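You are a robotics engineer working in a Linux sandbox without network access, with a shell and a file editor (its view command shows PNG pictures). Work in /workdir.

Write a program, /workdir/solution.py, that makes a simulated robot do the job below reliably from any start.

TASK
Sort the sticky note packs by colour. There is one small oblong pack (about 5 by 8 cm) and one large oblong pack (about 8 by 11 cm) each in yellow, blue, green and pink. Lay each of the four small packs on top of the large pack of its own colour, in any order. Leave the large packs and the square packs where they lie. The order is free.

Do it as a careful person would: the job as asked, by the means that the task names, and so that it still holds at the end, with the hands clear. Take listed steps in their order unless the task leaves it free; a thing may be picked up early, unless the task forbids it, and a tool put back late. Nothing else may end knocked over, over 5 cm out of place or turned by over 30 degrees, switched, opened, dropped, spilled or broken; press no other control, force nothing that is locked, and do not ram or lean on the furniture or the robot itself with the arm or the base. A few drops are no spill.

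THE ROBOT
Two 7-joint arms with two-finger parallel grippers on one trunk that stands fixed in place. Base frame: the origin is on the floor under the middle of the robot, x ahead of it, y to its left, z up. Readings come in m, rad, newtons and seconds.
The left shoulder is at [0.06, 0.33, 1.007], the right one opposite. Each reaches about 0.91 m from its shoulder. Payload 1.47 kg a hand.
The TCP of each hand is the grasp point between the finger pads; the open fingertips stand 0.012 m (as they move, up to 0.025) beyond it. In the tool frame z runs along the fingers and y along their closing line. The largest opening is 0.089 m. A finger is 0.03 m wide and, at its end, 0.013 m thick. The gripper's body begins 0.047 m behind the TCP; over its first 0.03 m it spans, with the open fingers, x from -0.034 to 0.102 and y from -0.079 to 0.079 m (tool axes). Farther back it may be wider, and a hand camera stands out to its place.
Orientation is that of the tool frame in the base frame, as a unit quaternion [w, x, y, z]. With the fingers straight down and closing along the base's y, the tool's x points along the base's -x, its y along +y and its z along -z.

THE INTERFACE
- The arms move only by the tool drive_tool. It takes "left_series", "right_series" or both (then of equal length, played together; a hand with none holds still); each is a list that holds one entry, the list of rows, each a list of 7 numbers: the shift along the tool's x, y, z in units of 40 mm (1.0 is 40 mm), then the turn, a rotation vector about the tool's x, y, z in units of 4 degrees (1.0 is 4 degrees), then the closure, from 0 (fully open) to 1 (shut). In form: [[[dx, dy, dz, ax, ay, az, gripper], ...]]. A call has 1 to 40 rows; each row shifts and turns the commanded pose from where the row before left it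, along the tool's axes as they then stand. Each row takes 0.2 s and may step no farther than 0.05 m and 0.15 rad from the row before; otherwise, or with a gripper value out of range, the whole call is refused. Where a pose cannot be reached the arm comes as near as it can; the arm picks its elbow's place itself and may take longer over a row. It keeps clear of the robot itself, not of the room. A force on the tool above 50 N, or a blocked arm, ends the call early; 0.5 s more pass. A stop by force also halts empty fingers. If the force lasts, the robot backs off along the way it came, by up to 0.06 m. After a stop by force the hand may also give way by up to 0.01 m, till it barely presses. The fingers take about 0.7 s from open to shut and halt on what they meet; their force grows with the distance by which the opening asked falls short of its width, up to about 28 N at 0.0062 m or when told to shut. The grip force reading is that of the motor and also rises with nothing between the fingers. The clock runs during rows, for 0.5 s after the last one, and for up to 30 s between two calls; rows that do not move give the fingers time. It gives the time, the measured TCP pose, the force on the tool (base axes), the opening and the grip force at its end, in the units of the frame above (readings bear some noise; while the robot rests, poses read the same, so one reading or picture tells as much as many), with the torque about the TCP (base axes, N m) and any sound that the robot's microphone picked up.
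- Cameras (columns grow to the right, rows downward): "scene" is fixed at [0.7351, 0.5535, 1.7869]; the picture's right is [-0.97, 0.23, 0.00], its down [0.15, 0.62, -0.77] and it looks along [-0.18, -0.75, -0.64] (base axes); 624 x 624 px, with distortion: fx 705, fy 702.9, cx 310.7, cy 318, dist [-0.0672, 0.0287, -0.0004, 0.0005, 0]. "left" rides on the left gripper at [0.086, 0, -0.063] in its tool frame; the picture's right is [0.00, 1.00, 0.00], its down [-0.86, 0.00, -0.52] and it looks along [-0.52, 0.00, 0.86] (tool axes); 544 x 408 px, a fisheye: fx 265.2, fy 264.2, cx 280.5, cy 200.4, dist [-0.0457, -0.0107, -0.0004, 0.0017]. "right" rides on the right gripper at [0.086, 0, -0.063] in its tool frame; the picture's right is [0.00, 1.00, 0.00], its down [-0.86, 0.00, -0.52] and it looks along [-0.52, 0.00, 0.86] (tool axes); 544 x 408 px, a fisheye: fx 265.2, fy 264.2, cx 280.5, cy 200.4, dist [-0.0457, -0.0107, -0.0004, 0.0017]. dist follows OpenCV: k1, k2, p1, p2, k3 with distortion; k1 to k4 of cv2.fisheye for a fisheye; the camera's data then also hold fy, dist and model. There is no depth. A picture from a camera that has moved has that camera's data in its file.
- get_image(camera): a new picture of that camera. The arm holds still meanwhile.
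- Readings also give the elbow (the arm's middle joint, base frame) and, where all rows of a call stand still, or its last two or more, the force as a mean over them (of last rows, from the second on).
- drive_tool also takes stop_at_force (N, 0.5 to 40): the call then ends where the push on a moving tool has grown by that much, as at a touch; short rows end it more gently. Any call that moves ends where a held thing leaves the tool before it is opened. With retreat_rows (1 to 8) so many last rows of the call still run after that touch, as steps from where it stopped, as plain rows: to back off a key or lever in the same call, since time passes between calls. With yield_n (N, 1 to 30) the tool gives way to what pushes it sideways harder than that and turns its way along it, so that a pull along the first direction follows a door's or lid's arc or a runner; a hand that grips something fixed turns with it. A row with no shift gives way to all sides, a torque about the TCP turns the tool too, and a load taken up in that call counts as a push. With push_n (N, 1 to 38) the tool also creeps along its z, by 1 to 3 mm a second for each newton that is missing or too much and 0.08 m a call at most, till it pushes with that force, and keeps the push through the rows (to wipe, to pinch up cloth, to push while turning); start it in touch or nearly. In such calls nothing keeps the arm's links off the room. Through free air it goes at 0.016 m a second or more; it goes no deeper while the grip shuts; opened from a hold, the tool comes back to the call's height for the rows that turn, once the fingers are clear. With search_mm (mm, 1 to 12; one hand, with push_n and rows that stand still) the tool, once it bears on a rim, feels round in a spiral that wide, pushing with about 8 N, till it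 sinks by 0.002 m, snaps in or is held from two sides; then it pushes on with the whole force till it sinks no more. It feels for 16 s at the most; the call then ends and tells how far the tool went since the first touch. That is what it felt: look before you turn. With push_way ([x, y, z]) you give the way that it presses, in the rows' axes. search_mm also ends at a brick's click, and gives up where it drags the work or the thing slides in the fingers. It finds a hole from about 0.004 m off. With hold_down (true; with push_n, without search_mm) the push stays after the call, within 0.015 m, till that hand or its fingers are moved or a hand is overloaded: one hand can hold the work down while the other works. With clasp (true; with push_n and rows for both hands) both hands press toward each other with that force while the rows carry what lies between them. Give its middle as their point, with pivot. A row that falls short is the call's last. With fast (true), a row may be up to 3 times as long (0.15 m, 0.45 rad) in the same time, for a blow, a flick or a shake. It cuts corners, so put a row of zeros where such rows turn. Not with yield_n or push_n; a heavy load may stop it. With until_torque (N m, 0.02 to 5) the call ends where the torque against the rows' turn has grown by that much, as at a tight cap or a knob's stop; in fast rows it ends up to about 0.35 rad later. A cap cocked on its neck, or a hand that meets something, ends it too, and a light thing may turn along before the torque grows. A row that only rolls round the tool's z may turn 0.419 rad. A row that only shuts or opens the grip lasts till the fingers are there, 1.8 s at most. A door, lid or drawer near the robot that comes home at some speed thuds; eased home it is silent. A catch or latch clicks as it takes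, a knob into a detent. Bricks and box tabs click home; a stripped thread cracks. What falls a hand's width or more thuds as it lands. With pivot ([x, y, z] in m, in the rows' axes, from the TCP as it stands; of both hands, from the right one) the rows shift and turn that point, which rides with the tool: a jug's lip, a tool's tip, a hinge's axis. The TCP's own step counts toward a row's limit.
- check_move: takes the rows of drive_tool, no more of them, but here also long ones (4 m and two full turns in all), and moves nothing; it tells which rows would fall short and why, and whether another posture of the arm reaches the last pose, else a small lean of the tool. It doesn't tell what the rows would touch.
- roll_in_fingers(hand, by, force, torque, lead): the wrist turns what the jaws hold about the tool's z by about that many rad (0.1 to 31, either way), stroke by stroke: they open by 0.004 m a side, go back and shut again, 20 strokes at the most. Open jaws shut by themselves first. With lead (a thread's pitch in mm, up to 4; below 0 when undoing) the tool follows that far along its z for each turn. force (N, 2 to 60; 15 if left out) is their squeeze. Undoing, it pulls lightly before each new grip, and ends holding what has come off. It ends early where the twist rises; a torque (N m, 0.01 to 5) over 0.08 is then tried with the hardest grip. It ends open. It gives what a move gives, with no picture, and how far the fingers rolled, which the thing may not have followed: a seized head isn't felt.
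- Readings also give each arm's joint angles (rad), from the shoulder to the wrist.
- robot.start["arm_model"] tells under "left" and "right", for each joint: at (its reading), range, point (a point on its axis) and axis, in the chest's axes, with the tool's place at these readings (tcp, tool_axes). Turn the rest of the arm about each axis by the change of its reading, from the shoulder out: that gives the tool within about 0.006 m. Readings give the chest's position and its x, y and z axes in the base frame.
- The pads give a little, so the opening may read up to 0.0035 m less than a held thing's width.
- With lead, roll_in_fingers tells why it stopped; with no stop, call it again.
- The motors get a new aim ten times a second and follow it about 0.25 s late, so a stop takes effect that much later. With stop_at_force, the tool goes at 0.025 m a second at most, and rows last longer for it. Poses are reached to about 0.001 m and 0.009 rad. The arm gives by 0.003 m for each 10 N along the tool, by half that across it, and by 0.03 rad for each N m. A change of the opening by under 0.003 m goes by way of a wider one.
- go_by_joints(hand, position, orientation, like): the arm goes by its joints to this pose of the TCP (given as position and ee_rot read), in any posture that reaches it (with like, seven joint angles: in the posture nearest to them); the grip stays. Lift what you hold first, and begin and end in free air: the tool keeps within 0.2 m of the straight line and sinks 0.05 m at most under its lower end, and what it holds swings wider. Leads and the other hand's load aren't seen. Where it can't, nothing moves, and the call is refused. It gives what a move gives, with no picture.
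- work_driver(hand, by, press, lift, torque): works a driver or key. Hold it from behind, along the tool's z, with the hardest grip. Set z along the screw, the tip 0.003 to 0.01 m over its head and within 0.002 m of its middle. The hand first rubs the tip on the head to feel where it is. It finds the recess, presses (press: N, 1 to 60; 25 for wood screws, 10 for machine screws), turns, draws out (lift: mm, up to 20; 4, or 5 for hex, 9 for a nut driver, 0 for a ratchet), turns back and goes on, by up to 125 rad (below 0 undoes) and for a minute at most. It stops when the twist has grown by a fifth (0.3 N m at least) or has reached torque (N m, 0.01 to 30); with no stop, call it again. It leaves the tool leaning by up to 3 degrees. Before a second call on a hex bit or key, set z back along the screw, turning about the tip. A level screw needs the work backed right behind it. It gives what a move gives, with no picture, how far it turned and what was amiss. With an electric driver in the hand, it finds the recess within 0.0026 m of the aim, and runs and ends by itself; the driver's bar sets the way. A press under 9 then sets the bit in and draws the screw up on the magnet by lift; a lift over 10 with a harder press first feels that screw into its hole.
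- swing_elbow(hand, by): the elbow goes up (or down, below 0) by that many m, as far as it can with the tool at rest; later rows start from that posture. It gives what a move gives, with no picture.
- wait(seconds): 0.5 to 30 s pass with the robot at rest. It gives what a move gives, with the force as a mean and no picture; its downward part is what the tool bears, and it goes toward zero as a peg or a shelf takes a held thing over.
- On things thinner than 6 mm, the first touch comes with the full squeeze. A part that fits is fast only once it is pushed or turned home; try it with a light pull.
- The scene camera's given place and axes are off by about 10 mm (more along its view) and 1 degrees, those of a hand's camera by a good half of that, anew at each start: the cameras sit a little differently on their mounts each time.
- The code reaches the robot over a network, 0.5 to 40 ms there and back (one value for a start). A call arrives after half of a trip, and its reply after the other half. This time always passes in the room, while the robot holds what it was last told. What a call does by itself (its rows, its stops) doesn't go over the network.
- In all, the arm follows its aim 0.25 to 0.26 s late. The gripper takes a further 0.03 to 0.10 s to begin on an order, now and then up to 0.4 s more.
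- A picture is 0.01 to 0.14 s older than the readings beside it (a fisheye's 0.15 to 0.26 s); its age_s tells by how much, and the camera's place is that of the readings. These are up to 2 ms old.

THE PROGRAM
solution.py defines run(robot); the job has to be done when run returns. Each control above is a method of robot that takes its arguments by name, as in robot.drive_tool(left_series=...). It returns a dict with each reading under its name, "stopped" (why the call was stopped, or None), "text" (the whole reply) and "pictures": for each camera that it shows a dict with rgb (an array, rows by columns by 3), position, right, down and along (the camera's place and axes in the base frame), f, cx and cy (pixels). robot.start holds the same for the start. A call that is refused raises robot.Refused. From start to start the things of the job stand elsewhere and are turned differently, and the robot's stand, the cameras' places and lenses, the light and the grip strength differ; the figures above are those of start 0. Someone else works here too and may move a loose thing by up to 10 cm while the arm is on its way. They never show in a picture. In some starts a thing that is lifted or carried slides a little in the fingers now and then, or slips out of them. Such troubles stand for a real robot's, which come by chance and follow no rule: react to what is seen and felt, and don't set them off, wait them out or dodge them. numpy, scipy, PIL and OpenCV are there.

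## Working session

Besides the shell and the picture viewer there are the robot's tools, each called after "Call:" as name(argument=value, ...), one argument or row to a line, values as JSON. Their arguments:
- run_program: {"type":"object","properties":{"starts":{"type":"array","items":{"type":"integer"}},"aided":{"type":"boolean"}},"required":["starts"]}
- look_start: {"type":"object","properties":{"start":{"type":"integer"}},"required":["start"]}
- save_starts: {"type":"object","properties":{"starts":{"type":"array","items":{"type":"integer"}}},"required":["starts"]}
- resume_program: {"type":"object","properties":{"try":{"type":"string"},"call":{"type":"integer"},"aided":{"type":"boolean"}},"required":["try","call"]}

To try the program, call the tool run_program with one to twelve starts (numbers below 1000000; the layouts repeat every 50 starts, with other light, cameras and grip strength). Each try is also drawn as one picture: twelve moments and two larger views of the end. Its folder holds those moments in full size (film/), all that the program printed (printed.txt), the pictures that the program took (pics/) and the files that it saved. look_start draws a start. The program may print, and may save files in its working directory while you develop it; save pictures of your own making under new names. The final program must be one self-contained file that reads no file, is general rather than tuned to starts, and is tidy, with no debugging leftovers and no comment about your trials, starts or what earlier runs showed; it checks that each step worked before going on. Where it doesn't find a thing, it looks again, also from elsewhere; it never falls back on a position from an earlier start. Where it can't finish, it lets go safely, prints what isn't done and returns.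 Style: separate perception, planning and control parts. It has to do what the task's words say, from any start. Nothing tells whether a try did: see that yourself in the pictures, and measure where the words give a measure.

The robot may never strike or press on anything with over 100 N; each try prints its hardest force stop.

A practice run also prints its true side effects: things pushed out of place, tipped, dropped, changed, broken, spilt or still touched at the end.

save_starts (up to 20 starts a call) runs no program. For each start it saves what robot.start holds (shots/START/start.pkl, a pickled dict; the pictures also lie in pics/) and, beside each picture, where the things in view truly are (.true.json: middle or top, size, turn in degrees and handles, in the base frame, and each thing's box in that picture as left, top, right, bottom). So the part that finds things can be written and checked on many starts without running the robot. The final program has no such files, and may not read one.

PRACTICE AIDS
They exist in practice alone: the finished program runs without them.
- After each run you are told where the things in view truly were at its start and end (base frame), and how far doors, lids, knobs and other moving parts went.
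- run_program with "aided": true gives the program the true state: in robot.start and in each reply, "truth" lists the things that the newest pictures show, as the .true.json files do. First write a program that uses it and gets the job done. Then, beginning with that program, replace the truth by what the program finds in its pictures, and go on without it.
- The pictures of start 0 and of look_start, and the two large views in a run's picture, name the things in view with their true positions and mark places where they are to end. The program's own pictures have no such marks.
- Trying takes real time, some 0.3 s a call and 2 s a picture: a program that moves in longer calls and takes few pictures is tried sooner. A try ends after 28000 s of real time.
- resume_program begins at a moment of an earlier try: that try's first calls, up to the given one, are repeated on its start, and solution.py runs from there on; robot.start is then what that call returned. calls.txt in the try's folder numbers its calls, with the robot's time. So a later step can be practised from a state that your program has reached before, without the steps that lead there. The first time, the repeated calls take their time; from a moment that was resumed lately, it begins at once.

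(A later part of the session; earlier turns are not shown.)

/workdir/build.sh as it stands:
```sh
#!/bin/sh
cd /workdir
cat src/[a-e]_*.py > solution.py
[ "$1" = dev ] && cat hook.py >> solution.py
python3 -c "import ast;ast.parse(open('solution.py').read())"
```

Call:
run_program(
  starts=[317,410,310,464,305,460,470,355,475,476,311,405],
  aided=true,
)

```text
start 317: the program ran to its end; ended at 355 s after 273 calls; force stops 0; side effects: none; picture: runs/034_start317/film.png
truly, at the start (base frame, m): small sticky note pack middle [0.631, -0.113, 0.925], turned -131.0 degrees; large sticky note pack middle [0.752, -0.472, 0.925], turned 121.0 degrees; small sticky note pack middle [0.859, -0.412, 0.933], turned -63.0 degrees; large sticky note pack middle [0.679, -0.577, 0.925], turned -130.0 degrees; small sticky note pack middle [0.936, -0.283, 0.925], turned -63.0 degrees; large sticky note pack middle [0.582, -0.67, 0.925], turned -138.0 degrees; small sticky note pack middle [0.678, 0.029, 0.925], turned 129.0 degrees; large sticky note pack middle [0.496, -0.752, 0.925], turned -139.0 degrees; square sticky note pack middle [0.47, -0.541, 0.925], turned -139.0 degrees; square sticky note pack middle [0.427, -0.683, 0.925], turned -138.0 degrees; face mask pouch middle [0.246, -0.795, 1.003], turned -139.0 degrees; face mask pouch middle [0.294, -0.819, 0.998], turned -137.0 degrees; square sticky note pack middle [0.602, -0.506, 0.925], turned -126.0 degrees; face mask pouch middle [0.317, -0.851, 0.996], turned -138.0 degrees; bottle cap middle [0.563, -0.42, 0.826], turned -136.0 degrees; face mask pouch middle [0.174, -0.876, 1.001], turned -143.0 degrees
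truly, at the end (base frame, m): small sticky note pack middle [0.75, -0.47, 0.935], turned 142.0 degrees; large sticky note pack middle [0.752, -0.472, 0.925], turned 121.0 degrees; small sticky note pack middle [0.68, -0.576, 0.935], turned -45.0 degrees; large sticky note pack middle [0.679, -0.577, 0.925], turned -130.0 degrees; small sticky note pack middle [0.582, -0.667, 0.935], turned -49.0 degrees; large sticky note pack middle [0.582, -0.67, 0.925], turned -138.0 degrees; small sticky note pack middle [0.498, -0.752, 0.935], turned 121.0 degrees; large sticky note pack middle [0.496, -0.752, 0.925], turned -139.0 degrees; square sticky note pack middle [0.47, -0.541, 0.925], turned -139.0 degrees; square sticky note pack middle [0.427, -0.683, 0.925], turned -138.0 degrees; square sticky note pack middle [0.602, -0.506, 0.925], turned -126.0 degrees; face mask pouch middle [0.246, -0.795, 1.003], turned -139.0 degrees; bottle cap middle [0.473, -0.509, 0.826], turned -139.0 degrees; face mask pouch middle [0.294, -0.819, 0.998], turned -137.0 degrees; bottle cap middle [0.478, -0.578, 0.826], turned -135.0 degrees; bottle cap middle [0.518, -0.465, 0.826], turned -134.0 degrees
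pink: a pack was not seen where it was expected
pink: the pack slipped out of the fingers
green: the pack slipped out of the fingers
yellow: the pack slipped out of the fingers
Done: each small pack lies on the large pack of its colour.
t=355s cpu=73s calls=273 views=37 h=0.9201

start 410: the program ran to its end; ended at 220 s after 154 calls; force stops 0; side effects: none; picture: runs/034_start410/film.png
truly, at the start (base frame, m): small sticky note pack middle [0.562, -0.139, 0.925], turned -127.0 degrees; large sticky note pack middle [0.683, -0.529, 0.925], turned 39.0 degrees; small sticky note pack middle [0.789, -0.483, 0.933], turned -63.0 degrees; large sticky note pack middle [0.609, -0.648, 0.925], turned -130.0 degrees; small sticky note pack middle [0.878, -0.356, 0.925], turned -65.0 degrees; large sticky note pack middle [0.512, -0.741, 0.925], turned -138.0 degrees; small sticky note pack middle [0.593, 0.023, 0.925], turned -31.0 degrees; large sticky note pack middle [0.425, -0.822, 0.925], turned -139.0 degrees; square sticky note pack middle [0.399, -0.612, 0.925], turned -139.0 degrees; square sticky note pack middle [0.531, -0.577, 0.925], turned -126.0 degrees; square sticky note pack middle [0.356, -0.754, 0.925], turned -138.0 degrees; bottle cap middle [0.403, -0.58, 0.826], turned -139.0 degrees; bottle cap middle [0.448, -0.535, 0.826], turned -134.0 degrees; bottle cap middle [0.358, -0.625, 0.826], turned -130.0 degrees; bottle cap middle [0.492, -0.49, 0.826], turned -136.0 degrees; bottle cap middle [0.313, -0.67, 0.826], turned -135.0 degrees
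truly, at the end (base frame, m): small sticky note pack middle [0.68, -0.527, 0.935], turned 129.0 degrees; large sticky note pack middle [0.683, -0.529, 0.925], turned 39.0 degrees; small sticky note pack middle [0.61, -0.647, 0.935], turned -41.0 degrees; large sticky note pack middle [0.608, -0.648, 0.925], turned -131.0 degrees; small sticky note pack middle [0.512, -0.738, 0.935], turned -48.0 degrees; large sticky note pack middle [0.512, -0.741, 0.925], turned -138.0 degrees; small sticky note pack middle [0.42, -0.825, 0.935], turned -60.0 degrees; large sticky note pack middle [0.425, -0.823, 0.925], turned -139.0 degrees; square sticky note pack middle [0.399, -0.612, 0.925], turned -139.0 degrees; square sticky note pack middle [0.531, -0.577, 0.925], turned -126.0 degrees; square sticky note pack middle [0.356, -0.754, 0.925], turned -138.0 degrees; bottle cap middle [0.448, -0.535, 0.826], turned -134.0 degrees; bottle cap middle [0.403, -0.58, 0.826], turned -139.0 degrees; bottle cap middle [0.492, -0.49, 0.826], turned -136.0 degrees; bottle cap middle [0.358, -0.625, 0.826], turned -130.0 degrees; bottle cap middle [0.537, -0.445, 0.826], turned -132.0 degrees
Done: each small pack lies on the large pack of its colour.
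t=220s cpu=51s calls=154 views=25 h=0.9196

start 310: the program ran to its end; ended at 270 s after 204 calls; force stops 0; side effects: none; picture: runs/034_start310/film.png
truly, at the start (base frame, m): small sticky note pack middle [0.562, -0.139, 0.925], turned -127.0 degrees; large sticky note pack middle [0.683, -0.529, 0.925], turned 39.0 degrees; small sticky note pack middle [0.789, -0.483, 0.933], turned -63.0 degrees; large sticky note pack middle [0.609, -0.648, 0.925], turned -130.0 degrees; small sticky note pack middle [0.878, -0.356, 0.925], turned -65.0 degrees; large sticky note pack middle [0.512, -0.741, 0.925], turned -138.0 degrees; small sticky note pack middle [0.593, 0.023, 0.925], turned -30.0 degrees; large sticky note pack middle [0.425, -0.822, 0.925], turned -139.0 degrees; square sticky note pack middle [0.399, -0.612, 0.925], turned -139.0 degrees; square sticky note pack middle [0.531, -0.577, 0.925], turned -126.0 degrees; bottle cap middle [0.493, -0.49, 0.826], turned -136.0 degrees; square sticky note pack middle [0.356, -0.754, 0.925], turned -138.0 degrees; bottle cap middle [0.499, -0.558, 0.826], turned -135.0 degrees; bottle cap middle [0.537, -0.445, 0.826], turned -132.0 degrees
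truly, at the end (base frame, m): small sticky note pack middle [0.68, -0.524, 0.935], turned 129.0 degrees; large sticky note pack middle [0.683, -0.529, 0.925], turned 39.0 degrees; small sticky note pack middle [0.611, -0.645, 0.935], turned -41.0 degrees; large sticky note pack middle [0.609, -0.648, 0.925], turned -130.0 degrees; small sticky note pack middle [0.511, -0.738, 0.935], turned -46.0 degrees; large sticky note pack middle [0.512, -0.741, 0.925], turned -138.0 degrees; small sticky note pack middle [0.422, -0.825, 0.935], turned -59.0 degrees; large sticky note pack middle [0.426, -0.822, 0.925], turned -139.0 degrees; square sticky note pack middle [0.399, -0.612, 0.925], turned -139.0 degrees; square sticky note pack middle [0.531, -0.577, 0.925], turned -126.0 degrees; square sticky note pack middle [0.356, -0.754, 0.925], turned -138.0 degrees; bottle cap middle [0.493, -0.49, 0.826], turned -136.0 degrees; bottle cap middle [0.499, -0.558, 0.826], turned -135.0 degrees; bottle cap middle [0.537, -0.445, 0.826], turned -132.0 degrees
green: the pack slipped out of the fingers
yellow: a pack was not seen where it was expected
Done: each small pack lies on the large pack of its colour.
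t=270s cpu=56s calls=204 views=28 h=0.9194

start 464: the program ran to its end; ended at 328 s after 230 calls; force stops 0; side effects: none; picture: runs/034_start464/film.png
truly, at the start (base frame, m): small sticky note pack middle [0.643, 0.393, 0.925], turned 125.0 degrees; large sticky note pack middle [0.887, 0.193, 0.925], turned -84.0 degrees; small sticky note pack middle [0.899, 0.316, 0.933], turned -18.0 degrees; large sticky note pack middle [0.888, 0.072, 0.925], turned -86.0 degrees; small sticky note pack middle [0.893, 0.417, 0.925], turned -4.0 degrees; large sticky note pack middle [0.861, -0.053, 0.925], turned 2.0 degrees; small sticky note pack middle [0.462, 0.452, 0.925], turned 94.0 degrees; large sticky note pack middle [0.882, -0.181, 0.925], turned -94.0 degrees; square sticky note pack middle [0.569, 0.632, 0.925], turned -111.0 degrees; square sticky note pack middle [0.578, 0.758, 0.925], turned -57.0 degrees; square sticky note pack middle [0.588, 0.509, 0.925], turned -73.0 degrees; square sticky note pack middle [0.715, -0.051, 0.925], turned -94.0 degrees
truly, at the end (base frame, m): small sticky note pack middle [0.885, 0.192, 0.935], turned -174.0 degrees; large sticky note pack middle [0.887, 0.193, 0.925], turned -84.0 degrees; small sticky note pack middle [0.888, 0.075, 0.935], turned 5.0 degrees; large sticky note pack middle [0.889, 0.072, 0.925], turned -85.0 degrees; small sticky note pack middle [0.852, -0.05, 0.935], turned -21.0 degrees; large sticky note pack middle [0.861, -0.053, 0.925], turned 2.0 degrees; small sticky note pack middle [0.883, -0.186, 0.935], turned -14.0 degrees; large sticky note pack middle [0.882, -0.181, 0.925], turned -94.0 degrees; square sticky note pack middle [0.588, 0.509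, 0.925], turned -73.0 degrees; square sticky note pack middle [0.569, 0.632, 0.925], turned -111.0 degrees; face mask pouch middle [0.742, -0.496, 1.001], turned -98.0 degrees; face mask pouch middle [0.736, -0.388, 1.003], turned -94.0 degrees; arm sleeve pack middle [0.736, -0.682, 1.035], turned -93.0 degrees; arm sleeve pack middle [0.76, -0.626, 1.016], turned -92.0 degrees
yellow: the pack slipped out of the fingers
Done: each small pack lies on the large pack of its colour.
t=328s cpu=85s calls=230 views=32 h=0.9214

start 305: the program ran to its end; ended at 236 s after 184 calls; force stops 0; side effects: none; picture: runs/034_start305/film.png
truly, at the start (base frame, m): small sticky note pack middle [0.289, 0.597, 0.925], turned -87.0 degrees; large sticky note pack middle [0.637, 0.393, 0.925], turned -84.0 degrees; small sticky note pack middle [0.649, 0.516, 0.933], turned -18.0 degrees; large sticky note pack middle [0.638, 0.272, 0.925], turned -86.0 degrees; small sticky note pack middle [0.643, 0.617, 0.925], turned -4.0 degrees; large sticky note pack middle [0.636, 0.138, 0.925], turned -93.0 degrees; small sticky note pack middle [0.163, 0.652, 0.925], turned -56.0 degrees; large sticky note pack middle [0.632, 0.019, 0.925], turned -94.0 degrees; square sticky note pack middle [0.535, 0.019, 0.925], turned -93.0 degrees; square sticky note pack middle [0.465, 0.149, 0.925], turned -94.0 degrees; face mask pouch middle [0.486, -0.188, 1.003], turned -94.0 degrees; face mask pouch middle [0.537, -0.171, 0.998], turned -92.0 degrees; face mask pouch middle [0.576, -0.178, 0.996], turned -93.0 degrees; bottle cap middle [0.445, 0.047, 0.826], turned -90.0 degrees; bottle cap middle [0.445, -0.016, 0.826], turned -86.0 degrees; bottle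 cap middle [0.445, 0.111, 0.826], turned -85.0 degrees
truly, at the end (base frame, m): small sticky note pack middle [0.636, 0.392, 0.935], turned -174.0 degrees; large sticky note pack middle [0.637, 0.393, 0.925], turned -84.0 degrees; small sticky note pack middle [0.64, 0.275, 0.935], turned 5.0 degrees; large sticky note pack middle [0.638, 0.272, 0.925], turned -85.0 degrees; small sticky note pack middle [0.636, 0.139, 0.935], turned -3.0 degrees; large sticky note pack middle [0.636, 0.137, 0.925], turned -93.0 degrees; small sticky note pack middle [0.635, 0.019, 0.935], turned 166.0 degrees; large sticky note pack middle [0.632, 0.019, 0.925], turned -94.0 degrees; arm sleeve pack middle [0.486, -0.482, 1.035], turned -93.0 degrees; arm sleeve pack middle [0.51, -0.426, 1.016], turned -92.0 degrees; arm sleeve pack middle [0.533, -0.436, 0.998], turned -96.0 degrees; arm sleeve pack middle [0.566, -0.621, 1.045], turned -85.0 degrees; arm sleeve pack middle [0.566, -0.601, 1.024], turned -91.0 degrees; arm sleeve pack middle [0.562, -0.592, 1.002], turned -88.0 degrees; face mask pouch middle [0.492, -0.296, 1.001], turned -98.0 degrees; face mask pouch middle [0.588, -0.393, 0.985], turned -90.0 degrees
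Done: each small pack lies on the large pack of its colour.
t=236s cpu=48s calls=184 views=25 h=0.9198

start 460: the program ran to its end; ended at 256 s after 196 calls; force stops 0; side effects: none; picture: runs/034_start460/film.png
truly, at the start (base frame, m): small sticky note pack middle [0.562, -0.139, 0.925], turned -127.0 degrees; large sticky note pack middle [0.683, -0.529, 0.925], turned 39.0 degrees; small sticky note pack middle [0.789, -0.483, 0.933], turned -63.0 degrees; large sticky note pack middle [0.609, -0.648, 0.925], turned -130.0 degrees; small sticky note pack middle [0.878, -0.356, 0.925], turned -65.0 degrees; large sticky note pack middle [0.512, -0.741, 0.925], turned -138.0 degrees; small sticky note pack middle [0.593, 0.023, 0.925], turned -30.0 degrees; large sticky note pack middle [0.425, -0.822, 0.925], turned -139.0 degrees; square sticky note pack middle [0.399, -0.612, 0.925], turned -139.0 degrees; square sticky note pack middle [0.531, -0.577, 0.925], turned -126.0 degrees; square sticky note pack middle [0.356, -0.754, 0.925], turned -138.0 degrees; bottle cap middle [0.448, -0.535, 0.826], turned -134.0 degrees; bottle cap middle [0.493, -0.49, 0.826], turned -136.0 degrees; bottle cap middle [0.499, -0.558, 0.826], turned -135.0 degrees; bottle cap middle [0.537, -0.445, 0.826], turned -132.0 degrees
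truly, at the end (base frame, m): small sticky note pack middle [0.68, -0.528, 0.935], turned 129.0 degrees; large sticky note pack middle [0.683, -0.529, 0.925], turned 39.0 degrees; small sticky note pack middle [0.61, -0.648, 0.935], turned -41.0 degrees; large sticky note pack middle [0.609, -0.648, 0.925], turned -130.0 degrees; small sticky note pack middle [0.512, -0.741, 0.935], turned -51.0 degrees; large sticky note pack middle [0.512, -0.741, 0.925], turned -138.0 degrees; small sticky note pack middle [0.421, -0.827, 0.935], turned -59.0 degrees; large sticky note pack middle [0.425, -0.822, 0.925], turned -139.0 degrees; square sticky note pack middle [0.399, -0.612, 0.925], turned -139.0 degrees; square sticky note pack middle [0.531, -0.577, 0.925], turned -126.0 degrees; bottle cap middle [0.448, -0.535, 0.826], turned -134.0 degrees; square sticky note pack middle [0.356, -0.754, 0.925], turned -138.0 degrees; bottle cap middle [0.493, -0.49, 0.826], turned -136.0 degrees; bottle cap middle [0.499, -0.558, 0.826], turned -135.0 degrees; bottle cap middle [0.537, -0.445, 0.826], turned -132.0 degrees
yellow: the pack slipped out of the fingers
Done: each small pack lies on the large pack of its colour.
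t=256s cpu=54s calls=196 views=27 h=0.9194

start 470: the program ran to its end; ended at 243 s after 184 calls; force stops 0; side effects: none; picture: runs/034_start470/film.png
truly, at the start (base frame, m): small sticky note pack middle [0.411, 0.58, 0.925], turned 41.0 degrees; large sticky note pack middle [0.637, 0.393, 0.925], turned -84.0 degrees; small sticky note pack middle [0.649, 0.516, 0.933], turned -18.0 degrees; large sticky note pack middle [0.638, 0.272, 0.925], turned -86.0 degrees; small sticky note pack middle [0.643, 0.617, 0.925], turned -4.0 degrees; large sticky note pack middle [0.636, 0.138, 0.925], turned -93.0 degrees; small sticky note pack middle [0.205, 0.688, 0.925], turned 72.0 degrees; large sticky note pack middle [0.632, 0.019, 0.925], turned -94.0 degrees; square sticky note pack middle [0.465, 0.149, 0.925], turned -94.0 degrees; square sticky note pack middle [0.535, 0.019, 0.925], turned -93.0 degrees; face mask pouch middle [0.486, -0.188, 1.003], turned -94.0 degrees; face mask pouch middle [0.537, -0.171, 0.998], turned -92.0 degrees; face mask pouch middle [0.576, -0.178, 0.996], turned -93.0 degrees; square sticky note pack middle [0.533, 0.267, 0.925], turned -81.0 degrees; square sticky note pack middle [0.338, 0.709, 0.925], turned -73.0 degrees; face mask pouch middle [0.492, -0.296, 1.001], turned -98.0 degrees
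truly, at the end (base frame, m): small sticky note pack middle [0.64, 0.394, 0.935], turned 6.0 degrees; large sticky note pack middle [0.637, 0.393, 0.925], turned -84.0 degrees; small sticky note pack middle [0.639, 0.275, 0.935], turned 4.0 degrees; large sticky note pack middle [0.639, 0.272, 0.925], turned -85.0 degrees; small sticky note pack middle [0.633, 0.14, 0.935], turned -3.0 degrees; large sticky note pack middle [0.636, 0.138, 0.925], turned -93.0 degrees; small sticky note pack middle [0.633, 0.014, 0.935], turned -14.0 degrees; large sticky note pack middle [0.633, 0.019, 0.925], turned -94.0 degrees; arm sleeve pack middle [0.486, -0.482, 1.035], turned -93.0 degrees; arm sleeve pack middle [0.51, -0.426, 1.016], turned -92.0 degrees; arm sleeve pack middle [0.533, -0.436, 0.998], turned -96.0 degrees; arm sleeve pack middle [0.566, -0.621, 1.045], turned -85.0 degrees; arm sleeve pack middle [0.566, -0.601, 1.024], turned -91.0 degrees; arm sleeve pack middle [0.562, -0.592, 1.002], turned -88.0 degrees; face mask pouch middle [0.492, -0.296, 1.001], turned -98.0 degrees; face mask pouch middle [0.588, -0.393, 0.985], turned -90.0 degrees
blue: the pack slipped out of the fingers
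Done: each small pack lies on the large pack of its colour.
t=243s cpu=51s calls=184 views=27 h=0.9201

start 355: the program ran to its end; ended at 277 s after 213 calls; force stops 0; side effects: none; picture: runs/034_start355/film.png
truly, at the start (base frame, m): small sticky note pack middle [0.289, 0.597, 0.925], turned -87.0 degrees; large sticky note pack middle [0.637, 0.394, 0.925], turned -84.0 degrees; small sticky note pack middle [0.649, 0.516, 0.933], turned -18.0 degrees; large sticky note pack middle [0.638, 0.272, 0.925], turned -85.0 degrees; small sticky note pack middle [0.643, 0.617, 0.925], turned -4.0 degrees; large sticky note pack middle [0.636, 0.138, 0.925], turned -93.0 degrees; small sticky note pack middle [0.163, 0.652, 0.925], turned -56.0 degrees; large sticky note pack middle [0.632, 0.019, 0.925], turned -94.0 degrees; square sticky note pack middle [0.465, 0.149, 0.925], turned -94.0 degrees; face mask pouch middle [0.486, -0.188, 1.003], turned -94.0 degrees; square sticky note pack middle [0.535, 0.019, 0.925], turned -93.0 degrees; face mask pouch middle [0.537, -0.171, 0.998], turned -92.0 degrees; face mask pouch middle [0.576, -0.178, 0.996], turned -93.0 degrees; bottle cap middle [0.445, 0.047, 0.826], turned -90.0 degrees; bottle cap middle [0.445, -0.016, 0.826], turned -86.0 degrees; square sticky note pack middle [0.337, 0.709, 0.925], turned -73.0 degrees
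truly, at the end (base frame, m): small sticky note pack middle [0.633, 0.394, 0.935], turned -174.0 degrees; large sticky note pack middle [0.637, 0.393, 0.925], turned -84.0 degrees; small sticky note pack middle [0.638, 0.274, 0.935], turned 4.0 degrees; large sticky note pack middle [0.639, 0.272, 0.925], turned -85.0 degrees; small sticky note pack middle [0.635, 0.141, 0.935], turned -12.0 degrees; large sticky note pack middle [0.636, 0.138, 0.925], turned -93.0 degrees; small sticky note pack middle [0.635, 0.022, 0.935], turned 166.0 degrees; large sticky note pack middle [0.632, 0.019, 0.925], turned -94.0 degrees; arm sleeve pack middle [0.486, -0.482, 1.035], turned -93.0 degrees; arm sleeve pack middle [0.51, -0.426, 1.016], turned -92.0 degrees; arm sleeve pack middle [0.533, -0.436, 0.998], turned -96.0 degrees; arm sleeve pack middle [0.567, -0.621, 1.045], turned -85.0 degrees; arm sleeve pack middle [0.566, -0.601, 1.024], turned -91.0 degrees; arm sleeve pack middle [0.562, -0.592, 1.002], turned -88.0 degrees; face mask pouch middle [0.493, -0.296, 1.001], turned -98.0 degrees; face mask pouch middle [0.588, -0.393, 0.985], turned -90.0 degrees
pink: the fingers did not close on the pack
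Done: each small pack lies on the large pack of its colour.
t=277s cpu=54s calls=213 views=28 h=0.9206

start 475: the program ran to its end; ended at 244 s after 180 calls; force stops 0; side effects: none; picture: runs/034_start475/film.png
truly, at the start (base frame, m): small sticky note pack middle [0.6, -0.459, 0.925], turned -113.0 degrees; large sticky note pack middle [0.394, -0.737, 0.925], turned -174.0 degrees; small sticky note pack middle [0.516, -0.749, 0.933], turned -108.0 degrees; large sticky note pack middle [0.272, -0.738, 0.925], turned -175.0 degrees; small sticky note pack middle [0.663, -0.711, 0.925], turned -180.0 degrees; large sticky note pack middle [0.142, -0.71, 0.925], turned 100.0 degrees; small sticky note pack middle [0.73, -0.275, 0.925], turned -114.0 degrees; large sticky note pack middle [0.019, -0.732, 0.925], turned 176.0 degrees; square sticky note pack middle [0.267, -0.633, 0.925], turned -171.0 degrees; bottle cap middle [0.365, -0.545, 0.826], turned -177.0 degrees; square sticky note pack middle [0.149, -0.565, 0.925], turned 176.0 degrees; bottle cap middle [0.301, -0.545, 0.826], turned 179.0 degrees; bottle cap middle [0.238, -0.545, 0.826], turned -179.0 degrees; square sticky note pack middle [0.55, -0.691, 0.925], turned 165.0 degrees; square sticky note pack middle [0.709, -0.437, 0.925], turned -163.0 degrees; bottle cap middle [0.174, -0.545, 0.826], turned 176.0 degrees
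truly, at the end (base frame, m): small sticky note pack middle [0.394, -0.736, 0.935], turned 96.0 degrees; large sticky note pack middle [0.394, -0.737, 0.925], turned -174.0 degrees; small sticky note pack middle [0.275, -0.738, 0.935], turned -86.0 degrees; large sticky note pack middle [0.272, -0.739, 0.925], turned -175.0 degrees; small sticky note pack middle [0.142, -0.714, 0.935], turned 86.0 degrees; large sticky note pack middle [0.142, -0.71, 0.925], turned 100.0 degrees; small sticky note pack middle [0.019, -0.733, 0.935], turned 76.0 degrees; large sticky note pack middle [0.019, -0.732, 0.925], turned 176.0 degrees; square sticky note pack middle [0.267, -0.633, 0.925], turned -171.0 degrees; square sticky note pack middle [0.551, -0.691, 0.925], turned 166.0 degrees; square sticky note pack middle [0.149, -0.565, 0.925], turned 176.0 degrees; bottle cap middle [0.365, -0.545, 0.826], turned -177.0 degrees; bottle cap middle [0.301, -0.545, 0.826], turned 179.0 degrees; bottle cap middle [0.238, -0.545, 0.826], turned -179.0 degrees; square sticky note pack middle [0.709, -0.437, 0.925], turned -163.0 degrees
Done: each small pack lies on the large pack of its colour.
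t=244s cpu=53s calls=180 views=27 h=0.9193

start 476: the program ran to its end; ended at 265 s after 192 calls; force stops 0; side effects: none; picture: runs/034_start476/film.png
truly, at the start (base frame, m): small sticky note pack middle [0.527, -0.115, 0.925], turned 100.0 degrees; large sticky note pack middle [0.693, -0.561, 0.925], turned -129.0 degrees; small sticky note pack middle [0.789, -0.483, 0.933], turned -63.0 degrees; large sticky note pack middle [0.609, -0.648, 0.925], turned -130.0 degrees; small sticky note pack middle [0.893, -0.363, 0.925], turned 58.0 degrees; large sticky note pack middle [0.512, -0.741, 0.925], turned -138.0 degrees; small sticky note pack middle [0.655, 0.039, 0.925], turned -156.0 degrees; large sticky note pack middle [0.425, -0.822, 0.925], turned -139.0 degrees; square sticky note pack middle [0.399, -0.612, 0.925], turned -139.0 degrees; square sticky note pack middle [0.531, -0.577, 0.925], turned -126.0 degrees; square sticky note pack middle [0.356, -0.754, 0.925], turned -138.0 degrees
truly, at the end (base frame, m): small sticky note pack middle [0.696, -0.563, 0.935], turned -39.0 degrees; large sticky note pack middle [0.694, -0.561, 0.925], turned -129.0 degrees; small sticky note pack middle [0.612, -0.646, 0.935], turned -41.0 degrees; large sticky note pack middle [0.609, -0.648, 0.925], turned -130.0 degrees; small sticky note pack middle [0.512, -0.739, 0.935], turned -43.0 degrees; large sticky note pack middle [0.512, -0.741, 0.925], turned -138.0 degrees; small sticky note pack middle [0.426, -0.823, 0.935], turned 121.0 degrees; large sticky note pack middle [0.426, -0.822, 0.925], turned -139.0 degrees; square sticky note pack middle [0.399, -0.612, 0.925], turned -139.0 degrees; square sticky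 note pack middle [0.531, -0.577, 0.925], turned -126.0 degrees; square sticky note pack middle [0.356, -0.754, 0.925], turned -138.0 degrees
Done: each small pack lies on the large pack of its colour.
t=265s cpu=59s calls=192 views=26 h=0.9193

start 311: the program ran to its end; ended at 342 s after 281 calls; force stops 0; side effects: none; picture: runs/034_start311/film.png
truly, at the start (base frame, m): small sticky note pack middle [0.326, 0.571, 0.925], turned -91.0 degrees; large sticky note pack middle [0.687, 0.394, 0.925], turned -84.0 degrees; small sticky note pack middle [0.699, 0.516, 0.933], turned -18.0 degrees; large sticky note pack middle [0.688, 0.272, 0.925], turned -85.0 degrees; small sticky note pack middle [0.693, 0.617, 0.925], turned -4.0 degrees; large sticky note pack middle [0.671, 0.146, 0.925], turned 171.0 degrees; small sticky note pack middle [0.271, 0.689, 0.925], turned 171.0 degrees; large sticky note pack middle [0.682, 0.019, 0.925], turned -94.0 degrees; square sticky note pack middle [0.387, 0.709, 0.925], turned -73.0 degrees; square sticky note pack middle [0.369, 0.832, 0.925], turned -111.0 degrees; square sticky note pack middle [0.515, 0.149, 0.925], turned -94.0 degrees; face mask pouch middle [0.536, -0.188, 1.003], turned -94.0 degrees; square sticky note pack middle [0.378, 0.959, 0.925], turned -57.0 degrees; square sticky note pack middle [0.585, 0.019, 0.925], turned -93.0 degrees; face mask pouch middle [0.587, -0.171, 0.998], turned -92.0 degrees; bottle cap middle [0.495, 0.047, 0.826], turned -90.0 degrees
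truly, at the end (base frame, m): small sticky note pack middle [0.684, 0.38, 0.935], turned -172.0 degrees; large sticky note pack middle [0.686, 0.379, 0.925], turned -82.0 degrees; small sticky note pack middle [0.684, 0.272, 0.935], turned 7.0 degrees; large sticky note pack middle [0.689, 0.27, 0.925], turned -84.0 degrees; small sticky note pack middle [0.671, 0.146, 0.935], turned 11.0 degrees; large sticky note pack middle [0.671, 0.146, 0.925], turned 171.0 degrees; small sticky note pack middle [0.684, 0.018, 0.935], turned 166.0 degrees; large sticky note pack middle [0.682, 0.019, 0.925], turned -94.0 degrees; arm sleeve pack middle [0.536, -0.482, 1.035], turned -93.0 degrees; arm sleeve pack middle [0.56, -0.426, 1.016], turned -92.0 degrees; arm sleeve pack middle [0.583, -0.436, 0.998], turned -96.0 degrees; arm sleeve pack middle [0.617, -0.621, 1.045], turned -85.0 degrees; arm sleeve pack middle [0.616, -0.601, 1.024], turned -91.0 degrees; face mask pouch middle [0.543, -0.296, 1.001], turned -98.0 degrees; arm sleeve pack middle [0.612, -0.592, 1.002], turned -88.0 degrees; face mask pouch middle [0.638, -0.393, 0.985], turned -90.0 degrees
pink: the pack slipped out of the fingers
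blue: the pack slipped out of the fingers
blue: the pack slipped out of the fingers
blue: the pack slipped out of the fingers
blue: the fingers did not close on the pack
Done: each small pack lies on the large pack of its colour.
t=342s cpu=60s calls=281 views=35 h=0.9206

start 405: the program ran to its end; ended at 344 s after 290 calls; force stops 0; side effects: none; picture: runs/034_start405/film.png
truly, at the start (base frame, m): small sticky note pack middle [0.289, 0.597, 0.925], turned -87.0 degrees; large sticky note pack middle [0.637, 0.393, 0.925], turned -84.0 degrees; small sticky note pack middle [0.649, 0.516, 0.933], turned -18.0 degrees; large sticky note pack middle [0.638, 0.272, 0.925], turned -86.0 degrees; small sticky note pack middle [0.643, 0.617, 0.925], turned -4.0 degrees; large sticky note pack middle [0.636, 0.138, 0.925], turned -93.0 degrees; small sticky note pack middle [0.163, 0.652, 0.925], turned -56.0 degrees; large sticky note pack middle [0.632, 0.019, 0.925], turned -94.0 degrees; face mask pouch middle [0.486, -0.188, 1.003], turned -94.0 degrees; square sticky note pack middle [0.465, 0.149, 0.925], turned -94.0 degrees; face mask pouch middle [0.537, -0.171, 0.998], turned -92.0 degrees; square sticky note pack middle [0.535, 0.019, 0.925], turned -93.0 degrees; face mask pouch middle [0.576, -0.178, 0.996], turned -93.0 degrees; square sticky note pack middle [0.338, 0.709, 0.925], turned -73.0 degrees; square sticky note pack middle [0.319, 0.832, 0.925], turned -111.0 degrees; bottle cap middle [0.445, 0.047, 0.826], turned -90.0 degrees
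truly, at the end (base frame, m): small sticky note pack middle [0.635, 0.394, 0.935], turned 176.0 degrees; large sticky note pack middle [0.637, 0.393, 0.925], turned -84.0 degrees; small sticky note pack middle [0.641, 0.276, 0.935], turned 4.0 degrees; large sticky note pack middle [0.638, 0.272, 0.925], turned -85.0 degrees; small sticky note pack middle [0.636, 0.136, 0.935], turned -4.0 degrees; large sticky note pack middle [0.636, 0.137, 0.925], turned -93.0 degrees; small sticky note pack middle [0.632, 0.021, 0.935], turned 166.0 degrees; large sticky note pack middle [0.633, 0.019, 0.925], turned -94.0 degrees; arm sleeve pack middle [0.486, -0.482, 1.035], turned -93.0 degrees; arm sleeve pack middle [0.51, -0.426, 1.016], turned -92.0 degrees; arm sleeve pack middle [0.533, -0.436, 0.998], turned -96.0 degrees; arm sleeve pack middle [0.566, -0.621, 1.045], turned -85.0 degrees; arm sleeve pack middle [0.566, -0.601, 1.024], turned -91.0 degrees; arm sleeve pack middle [0.562, -0.592, 1.002], turned -88.0 degrees; face mask pouch middle [0.492, -0.296, 1.001], turned -98.0 degrees; face mask pouch middle [0.588, -0.393, 0.985], turned -90.0 degrees
pink: a finger landed on something
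pink: a pack was not seen where it was expected
pink: the pack slipped out of the fingers
pink: the pack slipped out of the fingers
green: the pack slipped out of the fingers
Done: each small pack lies on the large pack of its colour.
t=344s cpu=58s calls=290 views=35 h=0.9209
```

```bash
cd /workdir; grep -n "sort(blue" runs/034_start311/trace.txt; awk '/sort\(blue/{f=1} f' runs/034_start311/trace.txt | grep -v -e "> travel" -e "> park" -e "> next_step" | cut -c1-200 | head -90
```

```text
104: 199.0 c145 > sort(blue)
 199.0 c145 > sort(blue)
 199.0 c145  < next_step Transfer(left L50 p[-16.   0.  -9.] op0.078 c1.0 [0.684 0.522 0.9301|-19 -0 -42] spot=None)
 204.3 c150  update view#17 n=15 smb:1/0/-0 lay:1/1/0 sqb:2/1/0 lab:4/1/-0
 204.3 c150  < next_step Transfer(left L50 p[-16.   0.  -9.] op0.078 c1.0 [0.684 0.522 0.9306|-18 -0 -42] spot=None)
 204.3 c150  > pick(left, grasp, small-blue[0.700 0.517 0.9372|162 0 -8])
 204.3 c150   > descend(left, grasp, 0.0030, [[0.680 0.522 0.9406|-18 -0 -42] [0.675 0.522 0.9536|-18 0 -50]])
 212.2 c156  > bring_to_large(left, blue)
 212.2 c156   > carry(left, [0.687 0.276 0.9406|5 0 0])
 213.6 c158    ! drive_tool stopped: stopped in row 4 (left hand): the held thing left the tool; the commanded pose is now the 
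 213.6 c158   < carry RAISED the pack slipped out of the fingers
 213.6 c158  < bring_to_large RAISED the pack slipped out of the fingers
 213.6 c158  > look_at([0.656 0.477], height=0.2000, aside=0.0000)
 216.4 c162  < look_at view#18
 216.4 c162  update view#18 n=15 sqy:3/1/-0 lay:1/1/0 lab:4/1/-0 smb:1/-1/0
 216.4 c162  < next_step Transfer(left L50 p[-8.  0. -9.] op0.078 c0.8 [0.677 0.521 0.9303|-16 -0 -38] spot=None)
 219.7 c166  update view#19 n=15 smb:0/0/0 sqb:2/1/0 lab:4/1/-0 lay:1/1/-0
 219.7 c166  < next_step Transfer(left L50 p[ 0.  0. -9.] op0.078 c0.6 [0.684 0.518 0.9295|-16 -0 -40] spot=None)
 219.7 c166  > pick(left, grasp, small-blue[0.686 0.518 0.9384|164 0 -10])
 219.7 c166   > descend(left, grasp, 0.0030, [[0.681 0.518 0.9395|-16 -0 -40] [0.676 0.518 0.9536|-16 0 -50]])
 227.5 c172  < pick RAISED the pack slipped out of the fingers
 227.5 c172  > look_at([0.676 0.519], height=0.2000, aside=0.0000)
 230.5 c176  < look_at view#20
 230.5 c176  update view#20 n=15 sqy:3/1/-0 lay:1/1/-0 lab:4/1/-0 smb:1/-0/-0
 230.5 c176  < next_step Transfer(left L50 p[-8.  0. -9.] op0.078 c0.6 [0.671 0.524 0.9320|-15 -0 -36] spot=None)
 233.9 c180  update view#21 n=15 smb:1/0/-0 sqy:3/1/-0 sqb:2/1/0 lab:4/1/-0 lay:1/1/-0
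 233.9 c180  < next_step Transfer(left L50 p[ 0.  0. -9.] op0.078 c0.4 [0.678 0.522 0.9307|-15 -0 -38] spot=None)
 233.9 c180  > pick(left, grasp, small-blue[0.679 0.521 0.9395|165 0 -12])
 233.9 c180   > descend(left, grasp, 0.0030, [[0.674 0.522 0.9407|-15 -0 -38] [0.669 0.522 0.9536|-15 0 -50]])
 241.6 c186  > bring_to_large(left, blue)
 241.6 c186   > carry(left, [0.687 0.276 0.9406|5 0 0])
 243.6 c188    ! drive_tool stopped: stopped in row 7 (left hand): the held thing left the tool; the commanded pose is now the 
 243.6 c188   < carry RAISED the pack slipped out of the fingers
 243.6 c188  < bring_to_large RAISED the pack slipped out of the fingers
 243.6 c188  > look_at([0.631 0.415], height=0.2000, aside=0.0000)
 245.9 c192  < look_at view#22
 245.9 c192  update view#22 n=15 smg:2/0/-0 sqg:3/1/-0 lay:1/1/0 sqy:3/1/-0 sqb:2/1/0 lab:4/1/-0 smb:1/0/-1
 245.9 c192  < next_step Transfer(left L40 p[-8.   0.  -6.8] op0.08222369678982627 c1.8 [0.643 0.483 0.9283|-21 8 -39] spot=None)
 252.7 c199  update view#23 n=15 smb:2/0/-0 sqy:3/1/0 sqb:2/1/0 lab:4/1/-0 lay:1/1/0
 252.7 c199  < next_step Transfer(left L45 p[ 8.  0. -5.] op0.08644739357965256 c3.0 [0.658 0.478 0.9305|-32 -6 -50] spot=None)
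 252.7 c199  > pick(left, grasp, small-blue[0.650 0.481 0.9352|171 8 2])
 252.7 c199   > descend(left, grasp, 0.0030, [[0.658 0.478 0.9405|-32 -6 -50] [0.658 0.479 0.9576|-32 0 -45]])
 262.2 c206  < pick RAISED the fingers did not close on the pack
 262.2 c206  > look_at([0.65  0.481], height=0.2000, aside=0.0000)
 266.4 c211  < look_at view#24
 266.4 c211  update view#24 n=15 sqy:3/1/0 lab:4/1/-0 lay:1/1/0 smb:1/1/0
 266.4 c211  < next_step Transfer(left L50 p[ 8.  0. -9.] op0.08644739357965256 c1.9 [0.649 0.466 0.9217|-35 0 -50] spot=None)
 271.8 c216  update view#25 n=15 smb:1/1/0 sqb:2/1/0 lab:4/1/-0 lay:1/1/0
 271.8 c216  < next_step Transfer(left L45 p[ 8.  0. -9.] op0.08644739357965256 c1.6 [0.648 0.466 0.9217|-35 0 -45] spot=None)
 271.8 c216  > pick(left, grasp, small-blue[0.640 0.468 0.9307|167 -0 0])
 271.8 c216   > descend(left, grasp, 0.0030, [[0.648 0.466 0.9317|-35 0 -45] [0.648 0.466 0.9536|-35 0 -45]])
 276.8 c219    ! drive_tool stopped: stopped in row 9 (left hand): the force on the tool changed by as much as was asked; the c
 276.8 c219   < descend -0.0016
 280.0 c222  > bring_to_large(left, blue)
 280.0 c222   > carry(left, [0.687 0.276 0.9406|5 0 0])
 284.1 c225   > look_in_hand(left, blue)
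 285.2 c227    update view#26 n=14 smg:2/0/-0 smp:3/0/0 sqp:3/1/0 lay:2/1/0 lab:3/1/-0 smb:5/1/-1
 285.2 c227   < look_in_hand [smg smp sqp lay lab]
 285.2 c227  < bring_to_large [0.687 0.273 0.9406|6 0 0]
 285.2 c227  > lay_down(left, blue, [0.687 0.273 0.9406|6 0 0])
 289.8 c230   ! drive_tool stopped: stopped in row 6 (left hand): the force on the tool changed by as much as was asked; the c
 289.8 c230   > release(left, blue)
 292.2 c232  > check_stack(blue, 0.0100)
 292.2 c232   > look_at([0.687 0.273], 0.2000, aside=0.0900)
 294.9 c236   < look_at view#27
 294.9 c236   update view#27 n=15 smb:1/1/-0 smg:2/0/-0 lab:3/1/0 lay:1/1/0 sqy:2/1/0
 294.9 c236  < check_stack True
 294.9 c236 < sort None cpu11
 294.9 c236 > sort(yellow)
 294.9 c236  < next_step Transfer(left L40 p[-8.  0. -9.] op0.078 c0.9 [0.325 0.566 0.9216|89 -0 -40] spot=None)
 302.1 c242  update view#28 n=15 sqg:3/1/0 smy:3/1/1
 302.1 c242  < next_step Transfer(left L40 p[-8.  0. -9.] op0.078 c0.9 [0.326 0.566 0.9216|90 -0 -40] spot=None)
 302.1 c242  > pick(left, grasp, small-yellow[0.326 0.574 0.9306|90 -0 0])
 302.1 c242   > descend(left, grasp, 0.0030, [[0.326 0.566 0.9316|90 -0 -40] [0.326 0.566 0.9536|90 0 -40]])
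 309.8 c248  > bring_to_large(left, yellow)
 309.8 c248   > carry(left, [0.685 0.380 0.9406|8 0 0])
 316.4 c252   > look_in_hand(left, yellow)
 317.4 c254    update view#29 n=14 smb:1/1/-0 smg:2/0/-0 sqb:2/1/0 lab:3/1/-0 sqy:3/1/0 lay:1/1/0 smy:3/-1/0
 317.4 c254   < look_in_hand [smb smg sqb lab sqy lay]
 317.4 c254  < bring_to_large [0.685 0.380 0.9406|8 0 0]
 317.4 c254  > lay_down(left, yellow, [0.685 0.380 0.9406|8 0 0])
 322.1 c257   ! drive_tool stopped: stopped in row 7 (left hand): the force on the tool changed by as much as was asked; the c
 322.1 c257   > release(left, yellow)
 324.3 c259  > check_stack(yellow, 0.0100)
 324.3 c259   > look_at([0.685 0.38 ], 0.2000, aside=0.0900)
 326.6 c263   < look_at view#30
 326.6 c263   update view#30 n=15 smb:1/1/-0 smy:1/1/0 sqy:3/1/0 lab:3/1/-0 lay:1/1/0
 326.6 c263  < check_stack True
 326.6 c263 > check_stack(yellow, 0.0200)
 326.6 c263  > look_at([0.685 0.379], 0.2000, aside=0.0900)
 328.8 c267  < look_at view#31
```

View /workdir/runs/034_start311/film.png

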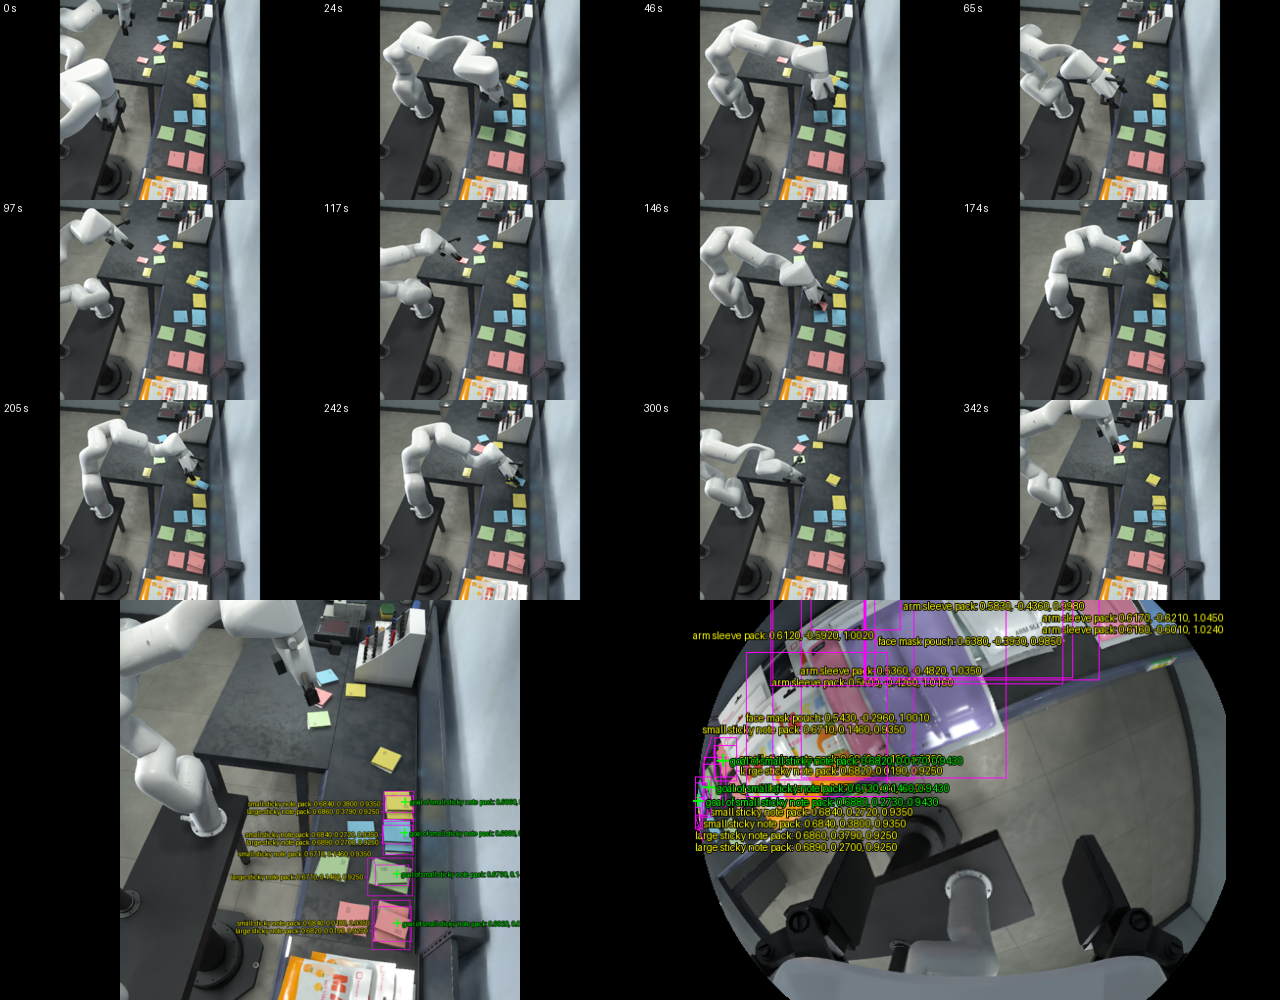

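```bash
cd /workdir; cp -r src src_v7; ./build.sh; python3 - <<'EOF'
import ast,re,collections
s=open('solution.py').read();t=ast.parse(s)
print(len(s.splitlines()),'lines; longest',max(map(len,s.splitlines())))
words=collections.Counter(re.findall(r'[A-Za-z_]\w*',re.sub(r'""".*?"""|#[^\n]*','',s,flags=re.S)))
print('once:',[w for w,n in words.items() if n==1 and (re.search(r'(def|class) '+w+r'\b',s) or re.search(r'(^|[ ,.(])'+w+r'(, \w+)* = ',s,flags=re.M))])
for f in ast.walk(t):
    if isinstance(f,ast.FunctionDef):
        st={n.id for n in ast.walk(f) if isinstance(n,ast.Name) and isinstance(n.ctx,ast.Store)}|{a.arg for a in f.args.args}
        ld={n.id for n in ast.walk(f) if isinstance(n,ast.Name) and isinstance(n.ctx,ast.Load)}
        u=st-ld-{'_','self'}
        if u: print(f.name,u)
EOF
grep -n -i -E "truth|pickle|open\(|debug|todo|trial|start [0-9]|earlier|practice|aided|import " solution.py; grep -n "print(" solution.py
```

```text
2053 lines; longest 120
once: ['run']
9:import itertools
10:from contextlib import suppress
11:from dataclasses import dataclass, replace
13:import cv2
14:import numpy as np
15:from scipy.optimize import least_squares, linprog
16:from scipy.spatial.transform import Rotation
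1070:            trial = self.nearest(best + share * (wished - best), position, axes)
1071:            off = max(np.linalg.norm(self.forward(q)[0] - position) for q in (trial, (angles + trial) / 2))
1072:            if off > stray or (trial < low).any() or (trial > high).any():
1074:            best = trial
1982:                print(f"{colour}: a pack cannot be found")
1987:                print(f"{colour}: another pack lies in the way")
1993:                    print(f"{colour}: no way to take hold of the small pack")
2000:                print(f"{colour}: {slip}")
2002:                print(f"{colour}: {setback}")
2038:                print(f"The {arm.hand} hand could not be drawn back: {setback}")
2041:            print("Not done: no small pack was seen on its large pack for " + ", ".join(missing) + ".")
2043:            print("Done: each small pack lies on the large pack of its colour.")
2051:        print(f"Stopped: {setback}")
```

```bash
cd /workdir; sed -i 's/\btrial\b/nearer/g' src/d_planning.py; ./build.sh; sed -n 1064,1076p solution.py; awk 'length>120' solution.py | wc -l; grep -c _Proxy solution.py; md5sum solution.py
```

```text
    def toward(self, angles, wished, stray=0.004):
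        """A posture nearer to the wished-for one, with the tool where it is and straying little on the way."""
        position, axes, _ = self.forward(angles)
        best, low, high = angles, np.minimum(self.low, angles), np.maximum(self.high, angles)
        for share in 1 / np.arange(10, 0, -1):
            nearer = self.nearest(best + share * (wished - best), position, axes)
            off = max(np.linalg.norm(self.forward(q)[0] - position) for q in (nearer, (angles + nearer) / 2))
            if off > stray or (nearer < low).any() or (nearer > high).any():
                break
            best = nearer
        return best

0
0
f1522c0f0c8cc3e7a2597c1735fa6b31  solution.py
```

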